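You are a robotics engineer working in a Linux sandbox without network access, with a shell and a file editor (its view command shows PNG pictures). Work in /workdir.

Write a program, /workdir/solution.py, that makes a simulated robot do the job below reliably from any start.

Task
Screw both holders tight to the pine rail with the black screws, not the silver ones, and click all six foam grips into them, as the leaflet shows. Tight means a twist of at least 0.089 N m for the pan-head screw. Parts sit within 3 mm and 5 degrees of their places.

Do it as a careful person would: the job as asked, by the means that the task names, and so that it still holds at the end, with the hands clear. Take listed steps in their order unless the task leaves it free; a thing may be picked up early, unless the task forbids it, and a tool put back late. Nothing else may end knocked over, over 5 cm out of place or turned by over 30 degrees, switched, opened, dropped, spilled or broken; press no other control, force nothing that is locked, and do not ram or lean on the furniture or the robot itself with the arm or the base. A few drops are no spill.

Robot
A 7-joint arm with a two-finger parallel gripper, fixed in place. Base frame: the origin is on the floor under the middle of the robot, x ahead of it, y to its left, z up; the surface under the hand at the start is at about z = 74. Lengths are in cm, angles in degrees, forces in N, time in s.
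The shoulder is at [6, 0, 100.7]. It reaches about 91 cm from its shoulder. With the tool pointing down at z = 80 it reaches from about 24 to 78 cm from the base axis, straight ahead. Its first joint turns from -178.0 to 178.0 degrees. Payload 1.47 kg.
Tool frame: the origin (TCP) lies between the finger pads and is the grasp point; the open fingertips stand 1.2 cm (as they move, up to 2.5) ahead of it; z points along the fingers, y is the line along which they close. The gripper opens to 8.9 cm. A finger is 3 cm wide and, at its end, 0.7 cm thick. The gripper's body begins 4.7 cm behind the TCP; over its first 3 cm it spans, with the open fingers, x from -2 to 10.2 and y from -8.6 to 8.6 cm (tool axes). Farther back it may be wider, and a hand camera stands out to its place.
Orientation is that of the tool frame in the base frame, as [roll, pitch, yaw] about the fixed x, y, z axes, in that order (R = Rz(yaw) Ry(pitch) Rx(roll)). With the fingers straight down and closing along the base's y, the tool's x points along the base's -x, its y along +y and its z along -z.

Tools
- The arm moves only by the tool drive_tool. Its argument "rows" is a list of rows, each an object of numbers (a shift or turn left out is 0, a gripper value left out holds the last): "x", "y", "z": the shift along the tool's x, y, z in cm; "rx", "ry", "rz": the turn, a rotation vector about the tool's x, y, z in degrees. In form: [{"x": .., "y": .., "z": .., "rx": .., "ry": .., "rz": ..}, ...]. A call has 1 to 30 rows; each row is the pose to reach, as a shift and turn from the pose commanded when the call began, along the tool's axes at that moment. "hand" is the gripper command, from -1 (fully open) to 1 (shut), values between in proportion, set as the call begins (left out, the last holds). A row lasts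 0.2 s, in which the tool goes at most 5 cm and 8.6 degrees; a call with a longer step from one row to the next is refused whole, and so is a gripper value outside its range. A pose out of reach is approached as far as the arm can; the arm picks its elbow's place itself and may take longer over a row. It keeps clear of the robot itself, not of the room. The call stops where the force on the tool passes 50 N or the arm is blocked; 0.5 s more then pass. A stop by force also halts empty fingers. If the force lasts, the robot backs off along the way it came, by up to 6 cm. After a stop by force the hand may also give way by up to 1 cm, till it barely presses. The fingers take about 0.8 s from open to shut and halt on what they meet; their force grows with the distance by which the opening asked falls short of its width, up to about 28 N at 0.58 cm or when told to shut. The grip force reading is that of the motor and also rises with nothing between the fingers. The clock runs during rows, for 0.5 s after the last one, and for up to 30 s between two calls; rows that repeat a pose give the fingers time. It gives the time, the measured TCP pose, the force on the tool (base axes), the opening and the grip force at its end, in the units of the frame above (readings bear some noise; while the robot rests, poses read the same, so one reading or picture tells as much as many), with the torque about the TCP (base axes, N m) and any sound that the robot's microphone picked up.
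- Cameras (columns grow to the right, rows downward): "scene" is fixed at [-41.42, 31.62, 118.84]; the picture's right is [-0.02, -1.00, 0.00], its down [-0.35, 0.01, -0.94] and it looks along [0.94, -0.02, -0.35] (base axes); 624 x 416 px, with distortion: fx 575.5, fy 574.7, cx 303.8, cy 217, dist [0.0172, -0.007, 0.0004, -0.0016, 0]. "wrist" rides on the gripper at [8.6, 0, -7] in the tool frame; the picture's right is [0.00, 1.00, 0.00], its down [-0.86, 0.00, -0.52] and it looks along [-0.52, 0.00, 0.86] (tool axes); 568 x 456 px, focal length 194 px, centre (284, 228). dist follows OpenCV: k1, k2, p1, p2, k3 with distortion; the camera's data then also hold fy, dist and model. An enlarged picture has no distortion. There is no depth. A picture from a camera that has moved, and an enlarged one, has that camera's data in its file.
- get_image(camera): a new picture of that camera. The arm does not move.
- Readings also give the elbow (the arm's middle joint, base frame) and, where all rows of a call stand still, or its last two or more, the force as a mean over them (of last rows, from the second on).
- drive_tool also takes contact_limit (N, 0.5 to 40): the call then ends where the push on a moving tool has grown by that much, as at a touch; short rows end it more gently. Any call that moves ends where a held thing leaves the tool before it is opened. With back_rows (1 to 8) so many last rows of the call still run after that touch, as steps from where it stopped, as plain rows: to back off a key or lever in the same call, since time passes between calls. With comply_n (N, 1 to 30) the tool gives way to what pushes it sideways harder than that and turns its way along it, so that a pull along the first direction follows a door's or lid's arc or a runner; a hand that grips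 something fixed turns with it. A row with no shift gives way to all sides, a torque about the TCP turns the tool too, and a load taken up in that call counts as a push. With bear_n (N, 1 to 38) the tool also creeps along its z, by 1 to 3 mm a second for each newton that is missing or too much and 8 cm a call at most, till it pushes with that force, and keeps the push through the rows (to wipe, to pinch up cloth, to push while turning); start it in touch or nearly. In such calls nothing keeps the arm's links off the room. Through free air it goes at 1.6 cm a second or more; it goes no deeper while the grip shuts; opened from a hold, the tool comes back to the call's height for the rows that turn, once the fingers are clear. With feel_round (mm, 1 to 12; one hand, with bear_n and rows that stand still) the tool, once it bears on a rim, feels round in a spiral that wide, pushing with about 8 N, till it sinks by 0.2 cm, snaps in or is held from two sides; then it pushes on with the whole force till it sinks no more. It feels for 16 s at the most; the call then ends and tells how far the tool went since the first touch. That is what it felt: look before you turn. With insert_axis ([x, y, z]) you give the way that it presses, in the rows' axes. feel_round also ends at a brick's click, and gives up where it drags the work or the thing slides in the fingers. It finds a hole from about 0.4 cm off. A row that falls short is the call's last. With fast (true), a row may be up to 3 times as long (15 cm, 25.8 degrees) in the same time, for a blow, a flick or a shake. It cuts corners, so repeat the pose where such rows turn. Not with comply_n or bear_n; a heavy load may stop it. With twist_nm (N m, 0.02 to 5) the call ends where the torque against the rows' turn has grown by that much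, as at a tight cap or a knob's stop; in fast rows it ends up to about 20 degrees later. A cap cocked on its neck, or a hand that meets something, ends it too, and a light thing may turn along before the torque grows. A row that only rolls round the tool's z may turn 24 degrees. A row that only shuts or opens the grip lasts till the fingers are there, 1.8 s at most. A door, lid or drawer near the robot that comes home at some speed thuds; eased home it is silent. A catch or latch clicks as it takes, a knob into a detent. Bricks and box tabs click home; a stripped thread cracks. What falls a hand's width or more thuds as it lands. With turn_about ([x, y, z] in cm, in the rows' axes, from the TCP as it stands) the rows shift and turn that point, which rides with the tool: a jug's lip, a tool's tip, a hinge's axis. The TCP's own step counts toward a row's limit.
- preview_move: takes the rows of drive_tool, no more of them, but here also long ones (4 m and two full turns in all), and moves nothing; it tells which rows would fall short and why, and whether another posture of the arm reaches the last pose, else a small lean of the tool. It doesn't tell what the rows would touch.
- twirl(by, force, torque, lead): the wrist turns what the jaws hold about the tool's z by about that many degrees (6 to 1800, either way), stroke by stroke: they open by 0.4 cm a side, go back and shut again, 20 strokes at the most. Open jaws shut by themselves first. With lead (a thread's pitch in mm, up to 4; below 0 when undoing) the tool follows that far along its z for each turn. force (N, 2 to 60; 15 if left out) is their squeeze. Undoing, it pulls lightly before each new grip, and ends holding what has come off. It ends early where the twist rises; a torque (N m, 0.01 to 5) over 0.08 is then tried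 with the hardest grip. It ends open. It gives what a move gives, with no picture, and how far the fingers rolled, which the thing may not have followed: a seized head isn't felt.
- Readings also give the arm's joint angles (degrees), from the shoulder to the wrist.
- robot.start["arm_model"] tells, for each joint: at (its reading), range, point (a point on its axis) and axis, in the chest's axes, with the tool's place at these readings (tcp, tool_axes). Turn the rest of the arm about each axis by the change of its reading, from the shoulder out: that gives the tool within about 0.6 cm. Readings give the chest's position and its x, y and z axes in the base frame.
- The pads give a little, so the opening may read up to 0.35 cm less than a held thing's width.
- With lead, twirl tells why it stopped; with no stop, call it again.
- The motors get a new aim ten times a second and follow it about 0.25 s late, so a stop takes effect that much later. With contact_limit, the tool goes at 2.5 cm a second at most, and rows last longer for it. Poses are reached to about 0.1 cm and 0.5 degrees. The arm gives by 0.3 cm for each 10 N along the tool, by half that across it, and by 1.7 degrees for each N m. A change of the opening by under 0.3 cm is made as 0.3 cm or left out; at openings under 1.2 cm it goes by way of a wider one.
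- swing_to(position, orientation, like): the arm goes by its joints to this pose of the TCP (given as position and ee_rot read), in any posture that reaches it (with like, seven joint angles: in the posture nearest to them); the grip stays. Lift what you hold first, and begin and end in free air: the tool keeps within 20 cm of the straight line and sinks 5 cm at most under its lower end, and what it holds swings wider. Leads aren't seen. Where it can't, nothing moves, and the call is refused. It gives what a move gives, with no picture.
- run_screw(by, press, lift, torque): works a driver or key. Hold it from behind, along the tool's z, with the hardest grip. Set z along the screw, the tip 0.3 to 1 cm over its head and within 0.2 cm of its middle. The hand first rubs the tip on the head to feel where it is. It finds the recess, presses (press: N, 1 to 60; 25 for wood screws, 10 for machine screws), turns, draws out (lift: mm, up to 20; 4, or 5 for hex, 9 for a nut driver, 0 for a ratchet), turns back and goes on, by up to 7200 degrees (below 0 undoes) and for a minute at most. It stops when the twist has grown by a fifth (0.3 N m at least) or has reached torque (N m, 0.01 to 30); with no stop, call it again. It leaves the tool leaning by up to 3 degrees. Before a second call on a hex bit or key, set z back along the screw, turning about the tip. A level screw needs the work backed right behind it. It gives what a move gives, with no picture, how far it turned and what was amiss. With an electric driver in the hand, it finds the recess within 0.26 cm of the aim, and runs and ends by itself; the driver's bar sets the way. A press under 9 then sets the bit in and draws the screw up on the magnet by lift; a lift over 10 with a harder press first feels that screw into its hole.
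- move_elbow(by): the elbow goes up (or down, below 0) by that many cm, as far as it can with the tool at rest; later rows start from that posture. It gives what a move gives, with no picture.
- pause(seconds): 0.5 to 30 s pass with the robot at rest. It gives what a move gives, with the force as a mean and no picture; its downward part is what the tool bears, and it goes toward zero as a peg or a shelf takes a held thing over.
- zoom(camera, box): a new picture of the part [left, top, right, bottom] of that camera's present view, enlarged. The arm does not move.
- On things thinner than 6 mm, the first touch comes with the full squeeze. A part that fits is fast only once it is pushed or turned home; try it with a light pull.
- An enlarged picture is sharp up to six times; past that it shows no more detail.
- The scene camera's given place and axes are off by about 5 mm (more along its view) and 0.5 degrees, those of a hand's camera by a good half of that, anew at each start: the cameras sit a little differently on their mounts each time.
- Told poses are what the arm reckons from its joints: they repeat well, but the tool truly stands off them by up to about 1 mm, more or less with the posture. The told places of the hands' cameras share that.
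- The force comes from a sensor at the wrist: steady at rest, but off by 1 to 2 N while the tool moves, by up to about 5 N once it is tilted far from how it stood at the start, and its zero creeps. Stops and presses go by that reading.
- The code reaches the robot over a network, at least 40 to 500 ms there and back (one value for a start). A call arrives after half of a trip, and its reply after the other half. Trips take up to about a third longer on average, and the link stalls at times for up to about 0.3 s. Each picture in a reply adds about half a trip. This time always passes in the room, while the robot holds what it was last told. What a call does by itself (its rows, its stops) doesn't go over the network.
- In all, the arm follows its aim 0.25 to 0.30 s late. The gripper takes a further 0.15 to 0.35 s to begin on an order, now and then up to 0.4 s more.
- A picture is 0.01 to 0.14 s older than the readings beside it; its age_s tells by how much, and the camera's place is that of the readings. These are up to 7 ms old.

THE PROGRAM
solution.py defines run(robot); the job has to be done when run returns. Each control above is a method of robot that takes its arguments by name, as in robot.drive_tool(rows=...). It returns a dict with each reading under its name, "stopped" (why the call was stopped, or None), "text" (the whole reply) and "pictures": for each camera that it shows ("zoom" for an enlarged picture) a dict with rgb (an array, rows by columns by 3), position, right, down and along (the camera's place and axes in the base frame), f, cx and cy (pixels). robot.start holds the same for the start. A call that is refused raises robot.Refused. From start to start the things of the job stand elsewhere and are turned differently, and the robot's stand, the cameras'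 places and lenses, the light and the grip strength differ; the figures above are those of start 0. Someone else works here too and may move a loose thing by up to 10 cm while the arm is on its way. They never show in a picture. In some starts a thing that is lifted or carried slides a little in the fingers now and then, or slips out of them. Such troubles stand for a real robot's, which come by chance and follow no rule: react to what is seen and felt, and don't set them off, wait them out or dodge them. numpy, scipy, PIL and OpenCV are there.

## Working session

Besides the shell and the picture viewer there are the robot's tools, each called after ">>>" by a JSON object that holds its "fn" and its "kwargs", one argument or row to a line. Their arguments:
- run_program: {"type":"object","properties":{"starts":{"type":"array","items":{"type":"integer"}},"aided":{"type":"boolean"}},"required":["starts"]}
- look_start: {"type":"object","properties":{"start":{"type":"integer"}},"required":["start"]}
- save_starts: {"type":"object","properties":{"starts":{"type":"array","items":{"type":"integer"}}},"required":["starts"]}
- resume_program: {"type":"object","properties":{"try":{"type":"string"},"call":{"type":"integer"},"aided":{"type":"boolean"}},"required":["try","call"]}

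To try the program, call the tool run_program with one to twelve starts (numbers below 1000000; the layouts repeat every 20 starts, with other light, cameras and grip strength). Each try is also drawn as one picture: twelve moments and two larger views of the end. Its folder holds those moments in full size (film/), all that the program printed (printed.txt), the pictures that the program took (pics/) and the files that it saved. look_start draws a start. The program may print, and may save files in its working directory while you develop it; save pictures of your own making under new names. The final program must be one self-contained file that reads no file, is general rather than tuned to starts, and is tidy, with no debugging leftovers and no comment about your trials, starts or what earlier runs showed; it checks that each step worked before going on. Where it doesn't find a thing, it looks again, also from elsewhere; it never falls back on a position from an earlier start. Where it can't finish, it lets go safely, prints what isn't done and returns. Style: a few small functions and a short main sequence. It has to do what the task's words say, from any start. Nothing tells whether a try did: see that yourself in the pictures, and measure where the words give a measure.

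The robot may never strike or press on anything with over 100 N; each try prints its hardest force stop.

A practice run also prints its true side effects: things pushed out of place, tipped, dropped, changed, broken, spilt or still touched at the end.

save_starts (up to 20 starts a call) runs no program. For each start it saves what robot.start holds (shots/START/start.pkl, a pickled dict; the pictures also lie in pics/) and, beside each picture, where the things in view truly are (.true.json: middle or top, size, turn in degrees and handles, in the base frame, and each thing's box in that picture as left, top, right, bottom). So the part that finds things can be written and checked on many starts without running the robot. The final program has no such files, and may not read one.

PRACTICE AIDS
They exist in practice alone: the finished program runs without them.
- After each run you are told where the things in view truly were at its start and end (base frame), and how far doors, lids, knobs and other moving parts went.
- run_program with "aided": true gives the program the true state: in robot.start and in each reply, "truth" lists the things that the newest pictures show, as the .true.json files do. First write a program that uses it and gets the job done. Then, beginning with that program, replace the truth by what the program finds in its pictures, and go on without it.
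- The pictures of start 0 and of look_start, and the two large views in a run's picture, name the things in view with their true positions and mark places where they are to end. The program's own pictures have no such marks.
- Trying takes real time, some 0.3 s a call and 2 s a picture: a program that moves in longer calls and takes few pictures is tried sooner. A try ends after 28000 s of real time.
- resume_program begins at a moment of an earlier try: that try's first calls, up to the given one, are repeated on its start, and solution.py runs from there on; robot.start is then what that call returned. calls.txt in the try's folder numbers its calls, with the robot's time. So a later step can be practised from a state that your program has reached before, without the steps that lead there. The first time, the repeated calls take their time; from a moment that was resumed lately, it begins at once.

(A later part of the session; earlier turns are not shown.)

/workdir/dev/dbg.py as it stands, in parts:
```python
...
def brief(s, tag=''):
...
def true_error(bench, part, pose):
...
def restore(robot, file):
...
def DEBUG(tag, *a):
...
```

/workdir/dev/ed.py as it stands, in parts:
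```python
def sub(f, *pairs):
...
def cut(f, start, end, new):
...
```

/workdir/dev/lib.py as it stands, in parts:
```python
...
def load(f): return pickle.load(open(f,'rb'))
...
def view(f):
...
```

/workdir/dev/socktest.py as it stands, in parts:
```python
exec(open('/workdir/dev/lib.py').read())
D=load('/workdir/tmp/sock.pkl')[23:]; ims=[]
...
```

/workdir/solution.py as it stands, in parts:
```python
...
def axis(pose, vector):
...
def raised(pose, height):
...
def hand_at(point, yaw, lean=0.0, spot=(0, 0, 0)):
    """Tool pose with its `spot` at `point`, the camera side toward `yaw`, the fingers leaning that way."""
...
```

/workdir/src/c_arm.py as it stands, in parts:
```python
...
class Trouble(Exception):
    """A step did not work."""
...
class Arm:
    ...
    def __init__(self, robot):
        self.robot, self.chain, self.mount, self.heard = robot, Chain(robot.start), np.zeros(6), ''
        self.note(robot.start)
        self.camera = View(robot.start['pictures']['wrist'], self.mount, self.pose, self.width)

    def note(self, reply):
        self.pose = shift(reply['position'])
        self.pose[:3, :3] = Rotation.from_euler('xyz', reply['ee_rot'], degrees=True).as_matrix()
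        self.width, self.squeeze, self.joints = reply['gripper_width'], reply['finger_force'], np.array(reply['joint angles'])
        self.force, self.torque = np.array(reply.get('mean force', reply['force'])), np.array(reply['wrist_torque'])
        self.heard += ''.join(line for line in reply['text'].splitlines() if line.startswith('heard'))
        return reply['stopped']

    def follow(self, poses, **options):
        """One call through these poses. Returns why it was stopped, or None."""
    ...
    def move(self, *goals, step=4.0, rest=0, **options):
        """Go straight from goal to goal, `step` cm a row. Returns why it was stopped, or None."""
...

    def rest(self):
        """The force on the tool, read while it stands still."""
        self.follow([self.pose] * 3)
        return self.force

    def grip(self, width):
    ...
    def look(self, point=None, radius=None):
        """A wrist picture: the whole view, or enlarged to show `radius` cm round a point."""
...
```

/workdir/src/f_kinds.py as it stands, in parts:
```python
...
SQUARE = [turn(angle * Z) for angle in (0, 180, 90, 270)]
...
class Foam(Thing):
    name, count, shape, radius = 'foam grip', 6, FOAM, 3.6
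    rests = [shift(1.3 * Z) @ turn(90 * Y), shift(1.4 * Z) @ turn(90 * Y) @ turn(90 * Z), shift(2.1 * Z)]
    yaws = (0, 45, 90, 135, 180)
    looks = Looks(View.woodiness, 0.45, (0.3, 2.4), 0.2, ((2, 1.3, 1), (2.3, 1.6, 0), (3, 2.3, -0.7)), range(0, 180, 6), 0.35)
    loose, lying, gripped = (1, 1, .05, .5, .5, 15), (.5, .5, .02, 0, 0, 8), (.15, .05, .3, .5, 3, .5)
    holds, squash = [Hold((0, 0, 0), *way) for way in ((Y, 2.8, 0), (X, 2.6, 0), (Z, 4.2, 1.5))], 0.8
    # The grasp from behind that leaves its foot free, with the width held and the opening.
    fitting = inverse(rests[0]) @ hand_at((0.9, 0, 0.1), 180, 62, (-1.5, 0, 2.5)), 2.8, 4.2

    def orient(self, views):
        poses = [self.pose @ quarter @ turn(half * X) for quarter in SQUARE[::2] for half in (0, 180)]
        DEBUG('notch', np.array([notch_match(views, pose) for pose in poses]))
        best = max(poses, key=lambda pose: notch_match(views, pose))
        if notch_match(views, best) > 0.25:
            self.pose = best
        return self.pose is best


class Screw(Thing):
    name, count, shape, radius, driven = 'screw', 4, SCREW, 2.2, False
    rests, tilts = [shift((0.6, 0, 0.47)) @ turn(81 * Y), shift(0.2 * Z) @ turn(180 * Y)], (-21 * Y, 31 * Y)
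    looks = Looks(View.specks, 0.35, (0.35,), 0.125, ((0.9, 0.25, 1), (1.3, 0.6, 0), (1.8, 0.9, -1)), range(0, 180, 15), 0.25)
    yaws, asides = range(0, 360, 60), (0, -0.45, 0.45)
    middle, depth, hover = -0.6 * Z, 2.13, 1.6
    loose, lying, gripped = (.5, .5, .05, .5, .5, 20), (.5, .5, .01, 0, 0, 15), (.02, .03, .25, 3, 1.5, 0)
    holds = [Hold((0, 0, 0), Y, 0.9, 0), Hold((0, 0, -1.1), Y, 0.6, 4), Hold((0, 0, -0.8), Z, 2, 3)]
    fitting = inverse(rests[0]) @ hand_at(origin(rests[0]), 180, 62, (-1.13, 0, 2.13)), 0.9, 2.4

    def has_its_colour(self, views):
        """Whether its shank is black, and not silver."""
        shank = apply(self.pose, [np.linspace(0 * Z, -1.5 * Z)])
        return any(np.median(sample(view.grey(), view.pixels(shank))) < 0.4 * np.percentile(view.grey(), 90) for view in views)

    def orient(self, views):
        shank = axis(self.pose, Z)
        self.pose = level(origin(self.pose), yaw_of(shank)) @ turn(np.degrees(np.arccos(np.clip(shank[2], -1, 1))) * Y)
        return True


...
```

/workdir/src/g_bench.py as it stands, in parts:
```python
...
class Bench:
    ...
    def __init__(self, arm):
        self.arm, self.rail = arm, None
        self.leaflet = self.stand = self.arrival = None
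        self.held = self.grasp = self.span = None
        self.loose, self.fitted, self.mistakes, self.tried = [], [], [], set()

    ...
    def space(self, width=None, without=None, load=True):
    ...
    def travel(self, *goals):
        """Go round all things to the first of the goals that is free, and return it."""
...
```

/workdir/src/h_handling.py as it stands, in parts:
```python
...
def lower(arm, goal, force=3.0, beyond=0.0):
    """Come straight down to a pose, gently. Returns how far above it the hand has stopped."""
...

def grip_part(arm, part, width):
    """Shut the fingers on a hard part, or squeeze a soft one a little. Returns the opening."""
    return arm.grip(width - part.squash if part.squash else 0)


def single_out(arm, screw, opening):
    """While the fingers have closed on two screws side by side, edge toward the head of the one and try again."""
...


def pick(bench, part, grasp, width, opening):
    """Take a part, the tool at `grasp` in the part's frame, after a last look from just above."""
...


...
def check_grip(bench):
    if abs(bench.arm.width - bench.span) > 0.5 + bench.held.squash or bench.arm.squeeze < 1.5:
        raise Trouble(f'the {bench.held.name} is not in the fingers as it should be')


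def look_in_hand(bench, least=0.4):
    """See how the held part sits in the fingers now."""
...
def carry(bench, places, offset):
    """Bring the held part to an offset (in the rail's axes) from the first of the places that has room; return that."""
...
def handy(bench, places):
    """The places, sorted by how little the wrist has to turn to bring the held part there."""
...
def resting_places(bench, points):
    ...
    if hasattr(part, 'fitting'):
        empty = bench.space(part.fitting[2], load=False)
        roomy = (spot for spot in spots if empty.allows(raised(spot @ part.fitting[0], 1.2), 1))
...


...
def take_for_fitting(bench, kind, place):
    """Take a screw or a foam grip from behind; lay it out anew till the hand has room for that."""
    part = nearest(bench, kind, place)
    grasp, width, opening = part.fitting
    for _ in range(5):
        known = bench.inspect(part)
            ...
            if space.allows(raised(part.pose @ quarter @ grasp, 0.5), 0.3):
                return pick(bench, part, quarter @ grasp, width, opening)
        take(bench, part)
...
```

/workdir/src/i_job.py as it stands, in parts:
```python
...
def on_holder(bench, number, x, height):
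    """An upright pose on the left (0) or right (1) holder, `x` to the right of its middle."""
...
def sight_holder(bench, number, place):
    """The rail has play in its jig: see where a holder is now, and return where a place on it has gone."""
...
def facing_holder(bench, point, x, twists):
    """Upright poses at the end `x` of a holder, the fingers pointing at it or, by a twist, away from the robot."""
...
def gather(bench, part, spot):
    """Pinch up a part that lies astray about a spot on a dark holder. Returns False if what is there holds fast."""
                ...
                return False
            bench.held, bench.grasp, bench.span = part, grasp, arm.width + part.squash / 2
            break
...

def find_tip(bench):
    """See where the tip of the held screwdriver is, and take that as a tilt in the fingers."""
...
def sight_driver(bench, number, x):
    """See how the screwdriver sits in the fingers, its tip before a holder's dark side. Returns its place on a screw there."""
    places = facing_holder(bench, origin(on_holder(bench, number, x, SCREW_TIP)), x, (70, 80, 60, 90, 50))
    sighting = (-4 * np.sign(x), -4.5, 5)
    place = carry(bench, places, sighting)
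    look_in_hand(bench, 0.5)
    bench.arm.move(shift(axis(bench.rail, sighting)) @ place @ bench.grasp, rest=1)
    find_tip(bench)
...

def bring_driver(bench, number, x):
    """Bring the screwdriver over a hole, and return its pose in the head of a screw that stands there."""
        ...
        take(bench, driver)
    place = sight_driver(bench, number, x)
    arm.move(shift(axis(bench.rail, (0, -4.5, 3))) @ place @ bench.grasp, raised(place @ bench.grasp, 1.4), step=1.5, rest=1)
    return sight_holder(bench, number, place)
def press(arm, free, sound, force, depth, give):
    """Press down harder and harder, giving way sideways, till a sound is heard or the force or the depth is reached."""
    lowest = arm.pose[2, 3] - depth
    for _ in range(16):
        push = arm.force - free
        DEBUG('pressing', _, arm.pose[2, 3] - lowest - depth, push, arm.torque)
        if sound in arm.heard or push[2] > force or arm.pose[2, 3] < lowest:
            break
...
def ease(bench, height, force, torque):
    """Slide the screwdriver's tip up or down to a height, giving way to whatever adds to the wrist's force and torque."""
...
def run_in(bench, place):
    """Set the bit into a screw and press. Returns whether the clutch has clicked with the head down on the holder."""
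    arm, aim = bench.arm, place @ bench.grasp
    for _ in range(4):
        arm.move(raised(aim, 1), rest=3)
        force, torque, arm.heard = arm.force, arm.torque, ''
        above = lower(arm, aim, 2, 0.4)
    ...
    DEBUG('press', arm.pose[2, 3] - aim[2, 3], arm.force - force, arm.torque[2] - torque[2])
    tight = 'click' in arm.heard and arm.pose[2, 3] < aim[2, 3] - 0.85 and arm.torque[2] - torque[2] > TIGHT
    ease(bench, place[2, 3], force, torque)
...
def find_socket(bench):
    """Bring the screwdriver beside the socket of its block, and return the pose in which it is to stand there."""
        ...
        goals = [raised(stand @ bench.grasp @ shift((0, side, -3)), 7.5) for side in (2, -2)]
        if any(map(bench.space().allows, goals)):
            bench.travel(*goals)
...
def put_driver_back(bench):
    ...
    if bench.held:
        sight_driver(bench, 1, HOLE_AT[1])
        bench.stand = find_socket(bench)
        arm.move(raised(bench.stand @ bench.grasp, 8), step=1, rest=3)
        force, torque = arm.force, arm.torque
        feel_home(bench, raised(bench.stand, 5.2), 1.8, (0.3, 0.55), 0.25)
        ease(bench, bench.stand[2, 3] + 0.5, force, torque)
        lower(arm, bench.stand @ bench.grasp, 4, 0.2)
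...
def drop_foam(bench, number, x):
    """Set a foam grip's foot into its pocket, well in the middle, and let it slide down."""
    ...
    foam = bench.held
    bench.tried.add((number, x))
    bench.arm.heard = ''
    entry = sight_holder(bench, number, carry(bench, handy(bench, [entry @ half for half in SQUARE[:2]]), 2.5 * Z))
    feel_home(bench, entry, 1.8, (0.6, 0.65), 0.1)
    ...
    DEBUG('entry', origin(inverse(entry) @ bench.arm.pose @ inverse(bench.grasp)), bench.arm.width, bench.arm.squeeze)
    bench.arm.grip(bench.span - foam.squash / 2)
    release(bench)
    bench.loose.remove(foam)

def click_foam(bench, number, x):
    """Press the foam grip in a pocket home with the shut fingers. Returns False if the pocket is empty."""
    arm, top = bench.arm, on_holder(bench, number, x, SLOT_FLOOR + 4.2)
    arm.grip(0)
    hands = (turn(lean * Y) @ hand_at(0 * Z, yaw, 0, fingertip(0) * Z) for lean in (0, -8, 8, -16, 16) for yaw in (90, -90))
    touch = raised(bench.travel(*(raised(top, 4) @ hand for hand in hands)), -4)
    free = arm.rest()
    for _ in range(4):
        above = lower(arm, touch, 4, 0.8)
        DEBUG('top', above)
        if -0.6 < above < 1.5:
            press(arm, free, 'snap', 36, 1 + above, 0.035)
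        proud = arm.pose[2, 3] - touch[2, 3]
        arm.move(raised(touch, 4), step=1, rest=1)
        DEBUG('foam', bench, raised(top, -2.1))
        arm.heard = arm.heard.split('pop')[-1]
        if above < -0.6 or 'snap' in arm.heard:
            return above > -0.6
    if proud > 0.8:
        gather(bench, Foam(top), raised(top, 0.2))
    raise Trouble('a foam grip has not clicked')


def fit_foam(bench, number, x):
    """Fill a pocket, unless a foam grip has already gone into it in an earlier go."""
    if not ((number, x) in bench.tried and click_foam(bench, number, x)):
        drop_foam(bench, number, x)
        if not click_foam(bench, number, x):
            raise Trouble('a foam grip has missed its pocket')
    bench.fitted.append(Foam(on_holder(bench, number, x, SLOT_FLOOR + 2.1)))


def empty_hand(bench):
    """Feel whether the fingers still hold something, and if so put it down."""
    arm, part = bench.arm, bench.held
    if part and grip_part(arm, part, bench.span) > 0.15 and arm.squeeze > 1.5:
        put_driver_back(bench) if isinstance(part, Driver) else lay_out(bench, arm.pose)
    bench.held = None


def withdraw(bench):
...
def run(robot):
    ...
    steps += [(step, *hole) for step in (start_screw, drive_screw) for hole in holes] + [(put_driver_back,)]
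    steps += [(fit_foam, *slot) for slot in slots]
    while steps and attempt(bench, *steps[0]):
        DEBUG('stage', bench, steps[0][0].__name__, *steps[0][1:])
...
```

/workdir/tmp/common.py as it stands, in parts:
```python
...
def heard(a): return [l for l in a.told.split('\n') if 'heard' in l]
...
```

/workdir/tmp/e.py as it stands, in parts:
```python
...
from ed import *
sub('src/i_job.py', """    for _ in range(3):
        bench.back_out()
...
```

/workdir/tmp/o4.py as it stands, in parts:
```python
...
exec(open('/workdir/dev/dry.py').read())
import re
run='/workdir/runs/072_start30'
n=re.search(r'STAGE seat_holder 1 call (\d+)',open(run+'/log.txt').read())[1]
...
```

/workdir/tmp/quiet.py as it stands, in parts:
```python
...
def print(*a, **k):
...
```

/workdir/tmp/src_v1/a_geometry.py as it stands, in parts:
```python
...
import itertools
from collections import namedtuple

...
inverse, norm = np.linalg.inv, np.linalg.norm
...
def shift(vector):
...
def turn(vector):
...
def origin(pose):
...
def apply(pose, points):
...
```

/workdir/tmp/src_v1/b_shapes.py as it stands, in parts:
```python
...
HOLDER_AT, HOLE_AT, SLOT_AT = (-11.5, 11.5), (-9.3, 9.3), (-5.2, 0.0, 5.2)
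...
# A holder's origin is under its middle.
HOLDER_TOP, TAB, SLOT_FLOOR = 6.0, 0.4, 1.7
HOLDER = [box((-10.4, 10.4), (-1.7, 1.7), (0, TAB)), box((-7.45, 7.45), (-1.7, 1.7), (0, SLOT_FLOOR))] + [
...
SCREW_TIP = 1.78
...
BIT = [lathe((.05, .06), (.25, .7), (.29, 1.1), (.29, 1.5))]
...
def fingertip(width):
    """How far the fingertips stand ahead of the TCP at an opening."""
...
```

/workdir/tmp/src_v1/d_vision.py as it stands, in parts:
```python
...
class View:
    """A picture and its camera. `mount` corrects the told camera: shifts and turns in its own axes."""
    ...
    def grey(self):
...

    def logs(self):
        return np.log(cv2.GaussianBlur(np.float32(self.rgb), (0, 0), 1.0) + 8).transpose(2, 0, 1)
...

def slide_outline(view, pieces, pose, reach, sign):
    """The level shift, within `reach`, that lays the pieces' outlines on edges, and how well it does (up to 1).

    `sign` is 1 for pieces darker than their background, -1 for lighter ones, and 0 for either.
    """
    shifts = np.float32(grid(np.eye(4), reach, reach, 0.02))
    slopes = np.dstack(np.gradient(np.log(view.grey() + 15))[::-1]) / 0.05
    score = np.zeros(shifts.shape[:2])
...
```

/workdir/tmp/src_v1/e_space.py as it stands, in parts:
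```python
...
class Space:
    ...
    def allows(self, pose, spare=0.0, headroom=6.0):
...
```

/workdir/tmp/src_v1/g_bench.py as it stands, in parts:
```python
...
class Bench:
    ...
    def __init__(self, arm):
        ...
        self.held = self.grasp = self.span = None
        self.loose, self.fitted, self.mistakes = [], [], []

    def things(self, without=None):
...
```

```bash
cd /workdir && python - <<'E'
exec(open('/workdir/dev/lib.py').read())
import os
for d in sorted(glob.glob('runs/09[24]_*')+glob.glob('runs/072_*')):
    s=''
    for f in sorted(glob.glob(d+'/ptip*.pkl')):
        v=load(f.replace('ptip','tip')); g=inverse(load(f))@v['tool']
        s+=' %s:%.1f/%.0f'%(f[-7:-4],apply(g,.7*Z)[2],np.degrees(np.arccos(-g[2,2])))
    print(d[5:],s[:170])
E
```

```text
072_start25  345:17.6/46 369:17.6/47 394:17.5/48 418:17.7/49 441:17.6/48
072_start27  432:17.5/46 456:17.6/46 479:17.5/47 502:17.5/47 525:17.5/48
072_start30  336:17.6/47 360:17.4/49 392:17.6/49 424:17.6/50 449:17.4/50
072_start31  384:17.8/46 411:17.7/47 435:17.8/47 458:17.6/48 483:17.6/49
072_start33  475:17.6/46 499:17.7/47 524:17.8/47 548:17.8/45 572:17.8/47
072_start34  451:17.6/46 475:17.6/47 498:17.6/47 521:17.6/47 544:17.6/47 610:17.9/46
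072_start37  412:17.6/47 435:17.4/47 458:17.5/48 481:17.4/49 505:17.4/48
072_start38  330:17.6/48 354:17.4/49 380:17.6/47 406:17.6/47 430:17.6/48
072_start39  465:17.6/46 488:17.7/46 512:17.8/45 536:17.9/46 560:17.9/46
072_start49  410:17.6/47 434:17.6/46 458:17.6/47 483:17.6/48 507:17.6/48
092_start40  369:17.7/47 394:17.7/48 417:17.6/47 440:17.7/48 463:17.7/48
092_start41 
092_start42  375:17.6/46 399:17.6/48 423:17.5/48 446:17.6/49 470:17.6/49
092_start43  365:17.5/47 390:17.5/47 415:17.6/46 439:17.6/46 462:17.6/46
092_start44  446:17.6/47 470:17.5/48 494:17.6/47 518:17.6/47 541:17.6/47
092_start45  705:17.7/48 729:17.7/49 757:17.7/47 781:17.8/48 805:17.8/49
092_start46  412:17.6/49 439:17.6/50 467:18.0/46 492:18.1/47 515:18.0/47
092_start47  553:17.7/45 575:17.6/46 597:17.6/45 622:17.6/45 647:17.7/45
092_start48  492:17.5/47 516:17.4/47 540:17.5/49 565:17.5/50 588:17.5/49
092_start50  385:17.5/47 409:17.6/47 435:17.5/48 460:17.5/47 484:17.5/48 514:17.6/49
092_start51  566:17.8/46 597:17.9/46 620:17.8/47 644:17.9/47 669:18.0/48
092_start52  437:17.6/47 462:17.6/48 486:17.6/48 510:17.7/48 534:17.6/48
094_start53  413:18.0/41 437:18.1/41 462:18.1/40 489:18.1/42 514:18.0/40 539:18.0/40
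094_start54  412:17.5/47 435:17.5/48 457:17.6/47 479:17.5/48 503:17.5/48
094_start55  330:17.6/47 356:17.5/48 381:17.5/49 404:17.5/48 429:17.5/48
094_start56  348:18.0/50 372:18.0/52 395:18.1/51 419:18.1/52 443:18.1/52 512:18.2/50 575:18.5/43 590:18.6/41
094_start57  383:17.6/48 408:17.7/48 432:17.5/49 458:17.6/50 481:17.6/50
094_start58  732:17.5/48 756:17.5/49 781:17.6/47 806:17.6/48 829:17.5/48
094_start59  412:17.6/46 434:17.5/48 461:17.7/47 485:17.7/47 511:17.7/47
094_start60  565:18.2/44 590:18.2/45 614:18.2/45 647:18.2/45 670:18.3/45
094_start61  438:17.6/47 462:17.5/49 486:17.6/49 510:17.6/49 533:17.6/48
094_start62  519:17.6/47 544:17.7/48 569:17.6/46 593:18.0/43 617:17.9/43
094_start63  339:17.6/48 363:17.6/48 387:17.9/46 421:17.8/52 448:17.8/52 473:17.8/52 496:17.8/52 555:18.4/49
094_start64  368:17.6/46 391:17.6/48 416:17.5/47 441:17.6/48 464:17.6/47
```

```bash
cd /workdir && python dev/foamstat.py 092 094 | cut -c1-170; cat dev/ed.py; cat tmp/quiet.py; grep -h "heard" runs/09*/log.txt | sed 's/^ *[0-9]* //' | sort | uniq -c; grep -v "pressing" runs/094_start53/log.txt | grep -A150 "STAGE put_driver" | grep -E "top|heard|STAGE|Troub" | tr -s ' \n' ' ' | cut -c1-1800
```

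```text
135
092_start40 793 [-0.01, -0.01, -0.21] 0.08 sunk -0.21 F 37.71 lat 3.3 [-0.02, -0.1, 0.07, 1.0, 4.0]
094_start53 668 [0.03, -0.01, -0.22] 0.02 sunk -0.18 F 30.69 lat 4.8 [-0.21, -0.08, 0.1, 1.0, -2.0]
094_start60 806 [-0.03, 0.02, -0.17] -0.1 sunk -0.04 F 18.29 lat 4.8 [0.14, 0.0, 0.1, 0.0, 2.0]
094_start60 938 [-0.01, -0.01, -0.18] 0.05 sunk -0.21 F 33.06 lat 4.9 [0.05, -0.12, 0.1, 1.0, 2.0]
094_start63 732 [-0.04, -0.02, -0.19] 0.01 sunk -0.2 F 33.07 lat 4.4 [0.14, -0.08, 0.08, 1.0, 2.0]
[[-3.100e-01 -2.800e-01 -1.800e-01  7.000e-02  0.000e+00]
 [-2.100e-01 -1.400e-01  6.000e-01  3.700e-01  0.000e+00]
 [-9.000e-02 -1.100e-01  7.850e+00  2.070e+00  0.000e+00]
 [-4.000e-02  0.000e+00  8.770e+00  3.210e+00  1.000e+00]
 [ 7.000e-02  1.000e-02  2.979e+01  5.600e+00  1.000e+00]]
4 3 26.0
def sub(f, *pairs):
    f = '/workdir/' + f; s = open(f).read()
    for a, b in zip(pairs[::2], pairs[1::2]):
        assert a in s, (f, a)
        s = s.replace(a, b)
    open(f, 'w').write(s)
def cut(f, start, end, new):
    f = '/workdir/' + f; s = open(f).read(); a = s.index(start); b = s.index(end, a + 1) if end else len(s)
    open(f, 'w').write(s[:a] + new + s[b:])
import builtins, io
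_log = open('log.txt', 'w', buffering=1); _seen = []
def print(*a, **k):
    builtins.print(*a, **k, file=_log)
    t = ' '.join(map(str, a))
    if any(w in t for w in ('Trouble', 'Not done', 'STOPPED', 'thud', 'crack', 'Done', '!!')) and t[:8] + str(len(t) * (t[0] != 'N')) not in _seen[-1:]:
        builtins.print(t[:110]); _seen.append(t[:8] + str(len(t) * (t[0] != 'N')))
     98 heard: click
      6 heard: pop
    139 heard: snap
      1 heard: snap, pop
      6 heard: thud
      1 heard: thud, click
STAGE put_driver_back call 585 time 1024.3 cpu 22 top 0.02 668 heard: snap STAGE fit_foam 0 -5.2 call 670 time 1217.6 cpu 27 top -0.22 725 heard: snap STAGE fit_foam 0 0.0 call 727 time 1334.3 cpu 29 top -0.09 784 heard: snap, pop top -0.23 top -0.22 top -0.21 Trouble: a foam grip has not clicked. top -0.22 top -0.21 top -0.23 top -0.22 Trouble: a foam grip has not clicked. top -0.21 top -0.24 top -0.22 top -0.22 Trouble: a foam grip has not clicked. top -0.23 top -0.21 top -0.21 top -0.2 Trouble: a foam grip has not clicked. 
```

```bash
cd /workdir && for f in runs/09[24]*/log.txt; do grep -A3000 "STAGE put_driver" $f | grep "  home" | awk -v f=${f:5:11} '{s=s" "$2":"$NF} END{print f,s}'; done | cut -c1-200; grep -n "gripped" src/*.py | cut -c1-120
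```

```text
092_start40  0:-0.12 0:-0.26 0:-0.16 0:-0.24 0:-0.22 0:-0.2
092_start41 
092_start42  0:-0.21 0:1.06 1:0.59 2:0.08 0:-0.13 0:-0.25 0:-0.16 0:-0.17
092_start43  0:-0.3 0:1.37 1:-0.17 0:-0.19 0:-0.19 0:-0.21 0:-0.25
092_start44  0:-0.18 0:-0.14 0:-0.24 0:-0.17 0:-0.18 0:-0.0
092_start45  0:-0.21 0:0.62 1:1.2 2:-0.01 0:-0.19 0:-0.18 0:0.51 1:-0.2 0:-0.22
092_start46  0:1.14 1:0.33 0:-0.16 0:1.12 1:0.81 2:1.14 3:-0.24 0:-0.13 0:-0.16 0:-0.22
092_start47  0:-0.14 0:-0.18 0:-0.19 0:-0.13 0:0.02 0:0.51 1:0.84 2:1.52 3:1.6 4:1.3 5:1.73 6:1.72 7:1.58 8:1.69 9:1.69 10:1.72 11:1.7 12:1.69 13:1.71 14:1.7 15:1.73 0:-0.15
092_start48  0:-0.2 0:-0.17 0:1.06 1:-0.17 0:-0.2 0:-0.18 0:-0.21
092_start50  0:-0.17 0:-0.14 0:-0.18 0:-0.11 0:-0.16 0:-0.07
092_start51  0:1.51 1:0.14 0:-0.23 0:-0.18 0:-0.24 0:-0.24 0:-0.18
092_start52  0:1.08 1:1.1 2:1.02 3:0.11 0:-0.21 0:-0.21 0:-0.18 0:-0.13 0:1.24 1:-0.14
094_start53  0:-0.22 0:-0.18 0:-0.22
094_start54  0:-0.14 0:-0.22 0:-0.16 0:-0.22 0:1.01 1:-0.19 0:-0.15
094_start55  0:-0.14 0:-0.19 0:-0.23 0:-0.19 0:-0.17 0:-0.19
094_start56  0:-0.19 0:-0.21 0:-0.19 0:1.17 1:-0.18 0:-0.2 0:1.32 1:1.28 2:1.32 3:1.32 4:1.29 5:1.3 6:1.24 7:1.26 8:1.3 9:0.94 10:1.28 11:1.25 12:1.24 13:1.24 14:-0.2
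094_start57  0:-0.18 0:-0.21 0:-0.19 0:-0.19 0:-0.22 0:-0.17
094_start58  0:-0.21 0:-0.21 0:-0.2 0:-0.16 0:-0.16 0:-0.17
094_start59  0:-0.15 0:-0.16 0:-0.26 0:-0.21 0:-0.21 0:-0.13
094_start60  0:1.01 1:-0.17 0:-0.17 0:-0.24 0:-0.17 0:-0.15 0:-0.14
094_start61  0:-0.22 0:-0.21 0:0.51 0:-0.19 0:-0.07 0:-0.18
094_start62  0:-0.18 0:-0.2 0:-0.2 0:-0.13 0:-0.19 0:-0.14
094_start63  0:-0.14 0:-0.18 0:1.08 1:0.84 2:0.22 0:-0.14 0:1.34 1:1.35 2:1.15 3:1.36 4:1.36 5:-0.21 0:-0.2
094_start64  0:-0.12 0:-0.13 0:-0.14 0:-0.22 0:-0.21 0:-0.23
src/f_kinds.py:14:    `gripped` tell how far its pose may be off (see fit_outline) when seen from afar, from close by an
src/f_kinds.py:66:    loose, lying, gripped = (1, 1, .01, .3, .3, 8), (.01, .01, 0, 0, 0, 0), (.5, .02, .5, .3, 3, 0)
src/f_kinds.py:91:    loose, lying, gripped = (1, 1, .01, .1, .1, 4), (.5, .5, 0, 0, 0, 2), (.5, .01, .02, .1, .3, .3)
src/f_kinds.py:102:    loose, lying, gripped = (1, 1, .05, .5, .5, 15), (.5, .5, .02, 0, 0, 8), (.15, .05, .3, .5, 3, .5
src/f_kinds.py:122:    loose, lying, gripped = (.5, .5, .05, .5, .5, 20), (.5, .5, .01, 0, 0, 15), (.02, .03, .25, 3, 1.
src/h_handling.py:90:    if not any(bench.fit(part, [view], [part.pose], part.gripped, reach, least) for reach in (0.6, 
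```

```bash
cd /workdir && cp -r src dev/src_103 && python - <<'E'
import sys; sys.path.insert(0,'dev')
from ed import *
sub('src/a_geometry.py','from collections import namedtuple','import re\nfrom collections import Counter, namedtuple')
sub('src/c_arm.py',"np.zeros(6), ''","np.zeros(6), Counter()",
"""        self.heard += ''.join(line for line in reply['text'].splitlines() if line.startswith('heard'))
""","""        self.heard.update(re.findall(r'\\w+', ' '.join(re.findall('^heard(.*)', reply['text'], re.MULTILINE))))
""")
sub('src/d_vision.py','''    def logs(self):''','''    def lightness(self):
        return np.log(self.grey() + 15) / 3

    def logs(self):''',
'def slide_outline(view, pieces, pose, reach, sign):','def slide_outline(view, pieces, pose, reach, sign, tone=View.lightness):',
"`sign` is 1 for pieces darker than their background, -1 for lighter ones, and 0 for either.","`sign` is 1 for pieces lower in `tone` than their background, -1 for higher ones, and 0 for either.",
"np.dstack(np.gradient(np.log(view.grey() + 15))[::-1]) / 0.05","60 * np.dstack(np.gradient(tone(view))[::-1])")
cut('src/i_job.py','def find_tip(bench):','def bring_driver',
'''def sight_driver(bench, sign, tone):
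    """See how the screwdriver sits in the fingers: by its handle, then by its tip. Returns whether the tip was seen."""
    arm, upright = bench.arm, bench.arrival @ inverse(bench.grasp)
    look_in_hand(bench, 0.5)
    arm.move(upright @ bench.grasp, rest=1)
    pose = arm.pose @ inverse(bench.grasp)
    off, match = slide_outline(arm.look(origin(pose), 3), BIT, pose, 1.8, sign, tone)
    DEBUG('slide', bench, BIT, pose, off, match)
    if match > 0.45:
        lever = origin(pose) - origin(arm.pose)
        tilt = turn(np.degrees(np.cross(lever, off) / (lever @ lever)))
        bench.grasp = inverse(shift(origin(pose) + off) @ tilt @ shift(-origin(pose)) @ pose) @ arm.pose
    return match > 0.45


''')
sub('src/i_job.py','''    place = sight_driver(bench, number, x)
''','''    places = facing_holder(bench, origin(on_holder(bench, number, x, SCREW_TIP)), x, (70, 80, 60, 90, 50))
    place = carry(bench, places, (-4 * np.sign(x), -4.5, 5))  # there the tip shows against the holder's dark side
    if not sight_driver(bench, -1, View.lightness):
        raise Trouble('the tip of the screwdriver is not in sight')
''',
'''    lowest = arm.pose[2, 3] - depth
''','''    lowest, before = arm.pose[2, 3] - depth, arm.heard[sound]
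''',
"if sound in arm.heard or push","if arm.heard[sound] > before or push",
"    arm, aim = bench.arm, place @ bench.grasp\n    for _ in range(4):","    arm, aim, clicks = bench.arm, place @ bench.grasp, bench.arm.heard['click']\n    for _ in range(4):",
"force, torque, arm.heard = arm.force, arm.torque, ''","force, torque = arm.force, arm.torque",
"tight = 'click' in arm.heard and","tight = arm.heard['click'] > clicks and",
"        if any(map(bench.space().allows, goals)):","        if any(bench.space().allows(goal, headroom=0) for goal in goals):",
'''        sight_driver(bench, 1, HOLE_AT[1])
        bench.stand = find_socket(bench)
''','''        bench.stand = find_socket(bench)
        sight_driver(bench, 1, View.woodiness)
''',
"ease(bench, bench.stand[2, 3] + 0.5, force, torque)","ease(bench, bench.stand[2, 3] + 2.5, force, torque)")
E
ls runs/094_start53/pose06[0-5]*; grep -E "^6[345][0-9] " runs/094_start53/trace.txt | cut -c1-110
```

```text
runs/094_start53/pose0615.pkl
runs/094_start53/pose0618.pkl
runs/094_start53/pose0633.pkl
runs/094_start53/pose0638.pkl
runs/094_start53/pose0647.pkl
630 drive 1126.3 n6 h c p[30.48, 51.58, 87.33] F[-0.3, -0.5, -0.8] w3.8 f0.1 
632 drive 1129.1 n8 h c p[16.34, 37.42, 87.31] F[-0.5, -0.4, -0.7] w3.8 f0.0 
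634 drive 1132.3 n5 h0.052 c p[16.38, 37.45, 87.32] F[-0.7, -0.3, -0.5] w4.2 f0.1 
635 drive 1139.1 n30 h c p[27.87, 37.77, 82.13] F[-0.3, -0.2, -0.7] w4.2 f0.1 
636 drive 1141.3 n7 h c p[30.27, 37.8, 80.91] F[-0.6, -0.6, -0.7] w4.2 f0.1 
637 drive 1142.5 n2 h c p[30.13, 37.75, 80.24] F[-0.4, -0.6, -0.5] w4.2 f0.1 
639 drive 1143.9 n1 h c p[30.12, 37.72, 79.84] F[-0.3, -0.6, -0.8] w4.2 f0.0 
640 drive 1146.0 n7 h c2.5 p[30.21, 37.82, 77.17] F[-0.2, -0.3, -0.3] w4.2 f0.1 
641 drive 1148.2 n7 h c2.5 p[30.21, 37.72, 76.69] F[-0.3, -0.3, -0.6] w4.2 f0.0 
642 drive 1151.1 n5 h0.549 c p[30.23, 37.72, 76.73] F[-0.7, -1.0, 2.1] w2.28 f7.4 
643 drive 1152.5 n3 h c p[30.14, 37.7, 78.65] F[-0.2, -0.4, -1.0] w2.28 f7.5 
644 drive 1154.5 n6 h c p[30.14, 37.65, 93.06] F[-0.1, -0.5, -0.8] w2.28 f7.8 
645 drive 1160.3 n25 h c p[39.8, 47.81, 93.0] F[-0.9, -0.5, -0.7] w2.28 f7.8 
646 drive 1162.8 n3 h c6 p[39.7, 47.62, 89.25] F[-1.0, -1.0, -0.5] w2.28 f7.7 
648 drive 1164.6 n3 h c p[39.82, 47.84, 88.53] F[-0.9, -0.5, -0.8] w2.28 f7.4 
649 drive 1166.2 n4 h c2.5 p[39.73, 47.91, 87.31] F[-0.8, -0.5, -0.6] w2.28 f7.6 
650 drive 1169.0 n10 h c2.5 p[39.74, 47.83, 86.55] F[-0.6, -0.3, -0.9] w2.28 f7.6 
651 drive 1170.8 n5 h0.458 c p[39.74, 47.84, 86.58] F[-0.5, -0.3, -0.8] w2.28 f7.5 
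652 drive 1172.9 n5 h0.143 c p[39.75, 47.84, 86.58] F[-0.7, -0.2, -0.8] w3.84 f0.1 
653 drive 1174.7 n5 h c p[39.72, 47.86, 91.1] F[-0.5, -0.3, -0.8] w3.84 f0.1 
654 drive 1177.1 n5 h1.0 c p[39.72, 47.87, 91.09] F[-0.6, -0.5, -1.0] w0.0 f20.7 
655 drive 1182.1 n21 h c p[40.67, 46.86, 89.85] F[-0.6, -0.1, -0.8] w0.0 f20.1 
656 swing 1183.5 n0 h c p[40.67, 46.91, 89.91] F[-1.0, -0.4, -1.3] w0.0 f20.8 
657 pause 1184.8 n0 h c p[40.72, 46.87, 89.89] F[-0.8, -0.2, -0.9] w0.0 f19.9 
658 drive 1186.2 n3 h c p[40.72, 46.87, 89.89] F[-0.6, -0.2, -1.0] w0.0 f20.3 
659 drive 1188.8 n9 h c4 p[40.68, 46.87, 86.41] F[-0.5, 0.0, -0.6] w0.0 f20.1 
```

```bash
cd /workdir && python - <<'E'
import sys; sys.path.insert(0,'dev')
from ed import *
cut('src/h_handling.py','def grip_part(','def single_out','')
sub('src/h_handling.py','def pick(bench, part, grasp, width, opening):','def pick(bench, part, grasp, width, opening, firmness=1.0):',
'''    grip_part(arm, part, width)
''','''    bench.pinch = width - firmness * part.squash if part.squash else 0
    arm.grip(bench.pinch)
''',
"bench.arm.squeeze < 1.5:","bench.arm.squeeze < LEAST_SQUEEZE:",
"    grasp, width, opening = part.fitting\n","    grasp, opening = part.fitting\n",
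"                return pick(bench, part, quarter @ grasp, width, opening)","                width = np.ptp(part.shape[0] @ axis(quarter @ grasp, Y))\n                return pick(bench, part, quarter @ grasp, width, opening, 0.42)  # a squashed grip would wedge in its pocket",
"part.fitting[2]","part.fitting[1]",
"handling\n\n","handling\n\nLEAST_SQUEEZE = 0.7  # N\n\n")
sub('src/f_kinds.py',"(-1.5, 0, 2.5)), 2.8, 4.2","(-1.5, 0, 2.5)), 4.2","(-1.13, 0, 2.13)), 0.9, 2.4","(-1.13, 0, 2.13)), 2.4","with the width held and the opening","with the opening for it")
sub('src/g_bench.py',"self.held = self.grasp = self.span = None","self.held = self.grasp = self.span = self.pinch = None")
sub('src/i_job.py',"bench.held, bench.grasp, bench.span = part, grasp, arm.width + part.squash / 2","bench.held, bench.grasp, bench.span, bench.pinch = part, grasp, arm.width + part.squash / 2, 0",
"if part and grip_part(arm, part, bench.span) > 0.15 and arm.squeeze > 1.5:","if part and arm.grip(bench.pinch) > 0.15 and arm.squeeze > LEAST_SQUEEZE:",
"    bench.arm.heard = ''\n","",
"    bench.arm.grip(bench.span - foam.squash / 2)\n","")
cut('src/i_job.py','def click_foam(','def empty_hand',
'''def click_foam(bench, number, x):
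    """Press what is in a pocket home with the shut fingers. Returns how far it stood above its place, and the force used."""
    arm, top = bench.arm, on_holder(bench, number, x, FOAM_TOP)
    arm.grip(0)
    hands = (turn(lean * Y) @ hand_at(0 * Z, yaw, 0, fingertip(0) * Z) for lean in (0, -8, 8, -16, 16) for yaw in (90, -90))
    touch = raised(bench.travel(*(raised(top, 4) @ hand for hand in hands)), -4)
    free, snaps = arm.rest(), arm.heard['snap']
    above = lower(arm, touch, 4, 0.8)
    DEBUG('top', above)
    if -0.6 < above < 1.5 and arm.heard['snap'] == snaps:
        press(arm, free, 'snap', 36, 1 + above, 0.035)
    force = arm.force[2] - free[2]
    arm.move(raised(touch, 4), step=1, rest=1)
    DEBUG('foam', bench, raised(top, -2.1))
    return above, force


def fit_foam(bench, number, x):
    """Fill a pocket, unless a foam grip has gone into it in an earlier go, and press till it has snapped."""
    heard, top = bench.arm.heard, on_holder(bench, number, x, FOAM_TOP)
    if (number, x) not in bench.snaps or click_foam(bench, number, x)[0] < -0.6:
        drop_foam(bench, number, x)
    for _ in range(4):
        above, bench.efforts[number, x] = click_foam(bench, number, x)
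        if above < -0.6:
            raise Trouble('a foam grip has missed its pocket')
        if heard['snap'] > bench.snaps[number, x]:
            return bench.fitted.append(Foam(raised(top, -2.1)))
    if above > 0.8:
        gather(bench, Foam(top), raised(top, 0.2))
    raise Trouble('a foam grip has not clicked')


def secure_foams(bench):
    """Listen whether all foam grips stay in; while one has popped out, press them again, the stiffest first."""
    arm = bench.arm
    for _ in range(4):
        arm.rest(5)
        snaps = arm.heard['snap']
        if snaps - arm.heard['pop'] >= Foam.count:
            return
        for slot in sorted(bench.efforts, key=bench.efforts.get, reverse=True):
            if arm.heard['snap'] == snaps:
                click_foam(bench, *slot)
    raise Trouble('a foam grip pops out again')


''')
sub('src/i_job.py',"    bench.tried.add((number, x))\n","    bench.snaps[number, x] = bench.arm.heard['snap']\n",
"    steps += [(fit_foam, *slot) for slot in slots]\n","    steps += [(fit_foam, *slot) for slot in slots] + [(secure_foams,)]\n")
sub('src/g_bench.py',"self.loose, self.fitted, self.mistakes, self.tried = [], [], [], set()","self.loose, self.fitted, self.mistakes = [], [], []\n        self.snaps, self.efforts = {}, {}  # for each pocket: the snaps heard before it was filled, and the force it took")
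sub('src/c_arm.py','''    def rest(self):
        """The force on the tool, read while it stands still."""
        self.follow([self.pose] * 3)''','''    def rest(self, seconds=0.6):
        """Stand still, and return the force on the tool."""
        self.follow([self.pose] * round(5 * seconds))''')
sub('src/b_shapes.py',"HOLDER_TOP, TAB, SLOT_FLOOR = 6.0, 0.4, 1.7","HOLDER_TOP, TAB, SLOT_FLOOR, FOAM_TOP = 6.0, 0.4, 1.7, 5.9")
E
cat > tmp/t.py <<'E'
QUIET = ['hole', 'scores', 'notch', 'ease', 'lowered']
def run(robot):
    b = restore(robot, '/workdir/runs/094_start53/pose0633.pkl'); a = b.arm
    entry = on_holder(b, 0, -5.2, HOLDER_TOP + 0.8)
    take_for_fitting(b, Foam, entry); a.brief('held'); print(b.span, b.pinch)
    entry = sight_holder(b, 0, carry(b, handy(b, [entry @ half for half in SQUARE[:2]]), 2.5 * Z))
    def show(tag):
        p = a.pose @ inverse(b.grasp); a.look(origin(p), 4)
        print(tag, true_error(b, b.held, p), a.width, a.squeeze)
    show('start')
    for off in ((.3, 0, 0), (0, .3, 0), (-.45, 0, 0), (0, -.45, 0), (.6, 0, 0)):
        aim = shift(axis(b.rail, off)) @ entry @ b.grasp
        a.move(raised(aim, 1.8), step=.5, rest=1)
        print(off, round(lower(a, aim, 2.5, .2), 2), a.force)
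        a.move(raised(aim, 1.8), step=.5); show('  after')
E
cat src/*.py dev/dbg.py tmp/t.py > solution.py
```

```text
(no output)
```

>>> {"fn": "resume_program", "kwargs": {
  "try": "094_start53",
  "call": 633,
  "aided": true
}}

```text
start 53: the program crashed; ended at 1249 s after 60 calls; force stops 0; side effects: hr grip5 is still touched; picture: runs/104_start53/film.png
truly, at the start (base frame, cm): three-slot holder middle [26.0, 39.5, 77.0], turned 177.0 degrees; three-slot holder middle [41.1, 19.5, 77.0], turned 101.0 degrees; foam grip middle [9.6, 56.8, 75.3], turned 31.0 degrees; foam grip middle [33.7, 57.4, 75.3], turned -130.0 degrees; foam grip middle [29.4, 61.0, 75.3], turned -49.0 degrees; foam grip middle [37.5, 63.9, 75.3], turned 177.0 degrees; foam grip middle [54.7, 46.4, 75.3], turned -59.0 degrees; foam grip middle [26.3, 71.8, 75.3], turned -48.0 degrees; boxed screw middle [14.3, 46.5, 74.7], turned 85.0 degrees; boxed screw middle [11.4, 49.1, 74.7], turned -102.0 degrees; boxed screw middle [16.2, 48.4, 74.7], turned -147.0 degrees; screw carton middle [13.6, 48.6, 74.8], turned -41.0 degrees; boxed screw middle [13.1, 50.8, 74.7], turned -88.0 degrees
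truly, at the end (base frame, cm): three-slot holder middle [44.4, 43.2, 80.5], turned 135.0 degrees; three-slot holder middle [60.6, 27.0, 80.5], turned 135.0 degrees; foam grip middle [9.6, 56.8, 75.3], turned 31.0 degrees; foam grip middle [28.5, 39.4, 75.3], turned 135.0 degrees; foam grip middle [29.4, 61.0, 75.3], turned -49.0 degrees; foam grip middle [37.5, 63.9, 75.3], turned 177.0 degrees; foam grip middle [36.9, 31.0, 75.3], turned 135.0 degrees; foam grip middle [26.3, 71.8, 75.3], turned -48.0 degrees; pan-head screw middle [37.8, 49.8, 77.4], turned 109.0 degrees; rack top rail middle [52.5, 35.1, 75.9], turned -45.0 degrees; boxed screw middle [16.2, 48.4, 74.7], turned -147.0 degrees; boxed screw middle [14.3, 46.5, 74.7], turned 85.0 degrees; screw carton middle [13.6, 48.6, 74.8], turned -41.0 degrees; boxed screw middle [13.1, 50.8, 74.7], turned -88.0 degrees; boxed screw middle [11.4, 49.1, 74.7], turned -102.0 degrees; screw block middle [65.6, 0.8, 75.1], turned -45.0 degrees
truly, parts that move: way bar (green end pushed in: it drives in; red: o slides from -5 (shut) to 5 (open) mm: 5 at the start, 5 to 5 on the way, 5 at the end
  fit 6 foam g 2 0.81 [-0.04 -0.01  0.04] [176.   0.  -0.] err [-0.12  0.06  0.03] tilt 90 yaw -14
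  take foam grip -0.7 0 2.8 3.5 [ 0.  0. -1.]
  fit 10 foam g 1 0.77 [-0.    0.01  0.02] [ 0.  0. -0.] err [-0.1   0.06  0.03] tilt 90 yaw -14
  fit 27 foam g 2 0.8 [0.   0.04 0.07] [-180.    0.   -0.] err [0.05 0.02 0.05] tilt 90 yaw 0
  take foam grip -1.6 0 2.8 4.4 [ 0.  0. -1.]
  fit 31 foam g 1 0.75 [0.   0.01 0.01] [ 0. -0.  0.] err [0.04 0.01 0.05] tilt 90 yaw 0
  fit 49 foam g 2 0.87 [-0.01  0.06  0.01] [-180.   -0.    0.] err [-0.02  0.09  0.05] tilt 90 yaw 0
  fit 54 foam g 1 0.78 [-0.01 -0.05  0.08] [-0.  0. -0.] err [0.06 0.05 0.06] tilt 90 yaw 0
Traceback (most recent call last):
  File "solution.py", line 1608, in run
    take_for_fitting(b, Foam, entry); a.brief('held'); print(b.span, b.pinch)
    ~~~~~~~~~~~~~~~~^^^^^^^^^^^^^^^^
  File "solution.py", line 1060, in take_for_fitting
    return pick(bench, part, quarter @ grasp, width, opening, 0.42)  # a squashed grip would wedge in its pocket
  File "solution.py", line 961, in pick
    check_grip(bench)
    ~~~~~~~~~~^^^^^^^
  File "solution.py", line 983, in check_grip
    raise Trouble(f'the {bench.held.name} is not in the fingers as it should be')
<run_path>.Trouble: the foam grip is not in the fingers as it should be
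```

```bash
cd /workdir && tail -6 runs/104_start53/trace.txt
```

```text
52 drive 1238.7 n5 h c p[38.67, 29.21, 80.99] F[-0.7, -0.4, -0.8] w4.2 f0.1 
53 drive 1239.9 n2 h c p[38.58, 29.3, 80.17] F[-0.2, -0.7, -0.4] w4.2 f0.0 
55 drive 1241.3 n1 h c p[38.67, 29.12, 79.86] F[-0.1, -0.4, -0.6] w4.2 f0.0 
56 drive 1243.5 n7 h c2.5 p[38.72, 29.22, 77.17] F[-0.3, -0.5, -0.7] w4.2 f0.0 
57 drive 1245.7 n7 h c2.5 p[38.68, 29.21, 76.64] F[-0.3, -0.4, -0.7] w4.2 f0.1 
58 drive 1248.4 n5 h0.444 c p[38.68, 29.21, 76.66] F[-0.4, -0.4, -0.7] w3.44 f0.4 
```

```bash
cd /workdir && tail -3 runs/104_start53/calls.txt; ls runs/104_start53/film; cat > tmp/t.py <<'E'
def run(robot):
    for k in range(3):
        r = robot.drive_tool(rows=[{}]*3); print(r['gripper_width'], r['finger_force'])
    robot.zoom(camera='wrist', box=[184, 100, 384, 260])
    for h in (0.444, 0.444, 0.47):
        r = robot.drive_tool(rows=[{}]*5, hand=h); print(r['gripper_width'], r['finger_force'])
    print(r['text'])
E
cp tmp/t.py solution.py; grep -h "h0.44" runs/09[5-9]*/trace.txt runs/10[0-3]*/trace.txt | cut -c1-120
```

```text
691 1243.5 s drive_tool
692 1245.7 s drive_tool
693 1248.4 s drive_tool
00_0s.png
01_41s.png
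02_88s.png
03_131s.png
04_190s.png
05_299s.png
06_416s.png
07_638s.png
08_746s.png
09_874s.png
10_1084s.png
11_1249s.png
16 drive 1200.0 n5 h0.443 c p[54.7, 46.44, 76.96] F[-0.6, -0.1, -0.3] w2.56 f2.9 
39 drive 1247.5 n5 h0.443 c p[32.47, 35.6, 76.63] F[-0.6, -0.2, 0.0] w2.56 f2.5 
64 drive 1295.3 n5 h0.443 c p[37.54, 63.92, 76.73] F[-0.4, -0.1, 0.0] w2.56 f2.9 
86 drive 1342.2 n5 h0.443 c p[35.2, 32.71, 76.6] F[-1.0, -0.6, 0.0] w2.56 f3.2 
110 drive 1389.9 n5 h0.443 c p[29.38, 60.94, 76.93] F[-0.8, -0.7, -0.3] w2.56 f2.8 
135 drive 1442.8 n5 h0.443 c p[46.57, 21.46, 76.7] F[-0.8, -0.8, 0.2] w2.56 f2.7 
140 drive 1452.2 n5 h0.443 c p[51.9, 25.23, 94.96] F[-1.0, -0.5, -0.9] w2.43 f0.0 
189 drive 1524.4 n5 h0.443 c p[41.15, 21.21, 76.68] F[-0.7, -0.9, -0.5] w2.49 f1.4 
191 drive 1528.0 n5 h0.443 c p[41.14, 21.23, 82.24] F[-0.7, -0.7, -0.9] w2.49 f1.0 
```

>>> {"fn": "resume_program", "kwargs": {
  "try": "104_start53",
  "call": 693
}}

```text
start 53: the program ran to its end; ended at 1259 s after 7 calls; force stops 0; side effects: hr grip5 is still touched; picture: runs/105_start53/film.png
truly, at the start (base frame, cm): three-slot holder middle [26.0, 39.5, 77.0], turned 177.0 degrees; three-slot holder middle [41.1, 19.5, 77.0], turned 101.0 degrees; foam grip middle [9.6, 56.8, 75.3], turned 31.0 degrees; foam grip middle [33.7, 57.4, 75.3], turned -130.0 degrees; foam grip middle [29.4, 61.0, 75.3], turned -49.0 degrees; foam grip middle [37.5, 63.9, 75.3], turned 177.0 degrees; foam grip middle [54.7, 46.4, 75.3], turned -59.0 degrees; foam grip middle [26.3, 71.8, 75.3], turned -48.0 degrees; boxed screw middle [14.3, 46.5, 74.7], turned 85.0 degrees; boxed screw middle [11.4, 49.1, 74.7], turned -102.0 degrees; boxed screw middle [16.2, 48.4, 74.7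], turned -147.0 degrees; screw carton middle [13.6, 48.6, 74.8], turned -41.0 degrees; boxed screw middle [13.1, 50.8, 74.7], turned -88.0 degrees
truly, at the end (base frame, cm): three-slot holder middle [44.4, 43.2, 80.5], turned 135.0 degrees; three-slot holder middle [60.6, 27.0, 80.5], turned 135.0 degrees; foam grip middle [9.6, 56.8, 75.3], turned 31.0 degrees; foam grip middle [28.5, 39.4, 75.3], turned 135.0 degrees; foam grip middle [29.4, 61.0, 75.3], turned -49.0 degrees; foam grip middle [37.5, 63.9, 75.3], turned 177.0 degrees; foam grip middle [36.9, 31.0, 75.3], turned 45.0 degrees; foam grip middle [26.3, 71.8, 75.3], turned -48.0 degrees; pan-head screw middle [37.8, 49.8, 77.4], turned 109.0 degrees; rack top rail middle [52.5, 35.1, 75.9], turned -45.0 degrees; boxed screw middle [16.2, 48.4, 74.7], turned -147.0 degrees; boxed screw middle [14.3, 46.5, 74.7], turned 85.0 degrees; screw carton middle [13.6, 48.6, 74.8], turned -41.0 degrees; boxed screw middle [13.1, 50.8, 74.7], turned -88.0 degrees; boxed screw middle [11.4, 49.1, 74.7], turned -102.0 degrees; screw block middle [65.6, 0.8, 75.1], turned -45.0 degrees
truly, parts that move: way bar (green end pushed in: it drives in; red: o slides from -5 (shut) to 5 (open) mm: 5 at the start, 5 to 5 on the way, 5 at the end
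2.56 2.4
2.56 2.9
2.56 2.2
2.56 1.8
2.56 2.8
2.43 4.4
time_s: 1258.5
position: [38.67, 29.21, 76.67]
ee_rot: [179.3, -62.2, 135.5]
force: [-0.3, -0.3, -0.4]
mean force: [-0.38, -0.36, -0.54]
wrist_torque: [0.16, 0.03, -0.02]
gripper_width: 2.43
finger_force: 4.4
joint angles: [14.9, 38.1, 2.8, 113.2, 52.3, 76.5, -153.6]
elbow: [27.4, 6.01, 120.51]
joints allow a turn about the tool's z of: [340.0, -20.0]
chest position: [0.0, 0.0, 100.7]
chest axes: [[1.0, 0.0, 0.0], [0.0, 1.0, 0.0], [0.0, 0.0, 1.0]]
```

```bash
cd /workdir && python - <<'E'
import glob,re
n=0
for f in sorted(glob.glob('runs/09[24]*/trace.txt')):
    R=[re.match(r'(\d+) \w+ (\S+) n(\d+) h(\S*) .* w(\S+) f(\S+)',l).groups() for l in open(f)]
    for p,a,b in zip(R,R[1:],R[2:]):
        if a[3] and not b[3]:
            n+=1
            if abs(float(a[4])-float(b[4]))>.1: print(f[5:16],a[0],'dt %.1f'%(float(a[1])-float(p[1])),'ask %.2f'%((1-float(a[3]))*4.435),p[4],a[4:],b[4:])
print(n)
E
```

```text
092_start47 1142 dt 1.6 ask 2.00 2.8 ('2.8', '27.7') ('2.03', '0.0')
092_start51 447 dt 2.5 ask 0.00 2.39 ('0.87', '28.5') ('0.0', '22.7')
094_start56 598 dt 1.7 ask 0.00 4.2 ('4.2', '25.3') ('2.85', '2.1')
1821
```

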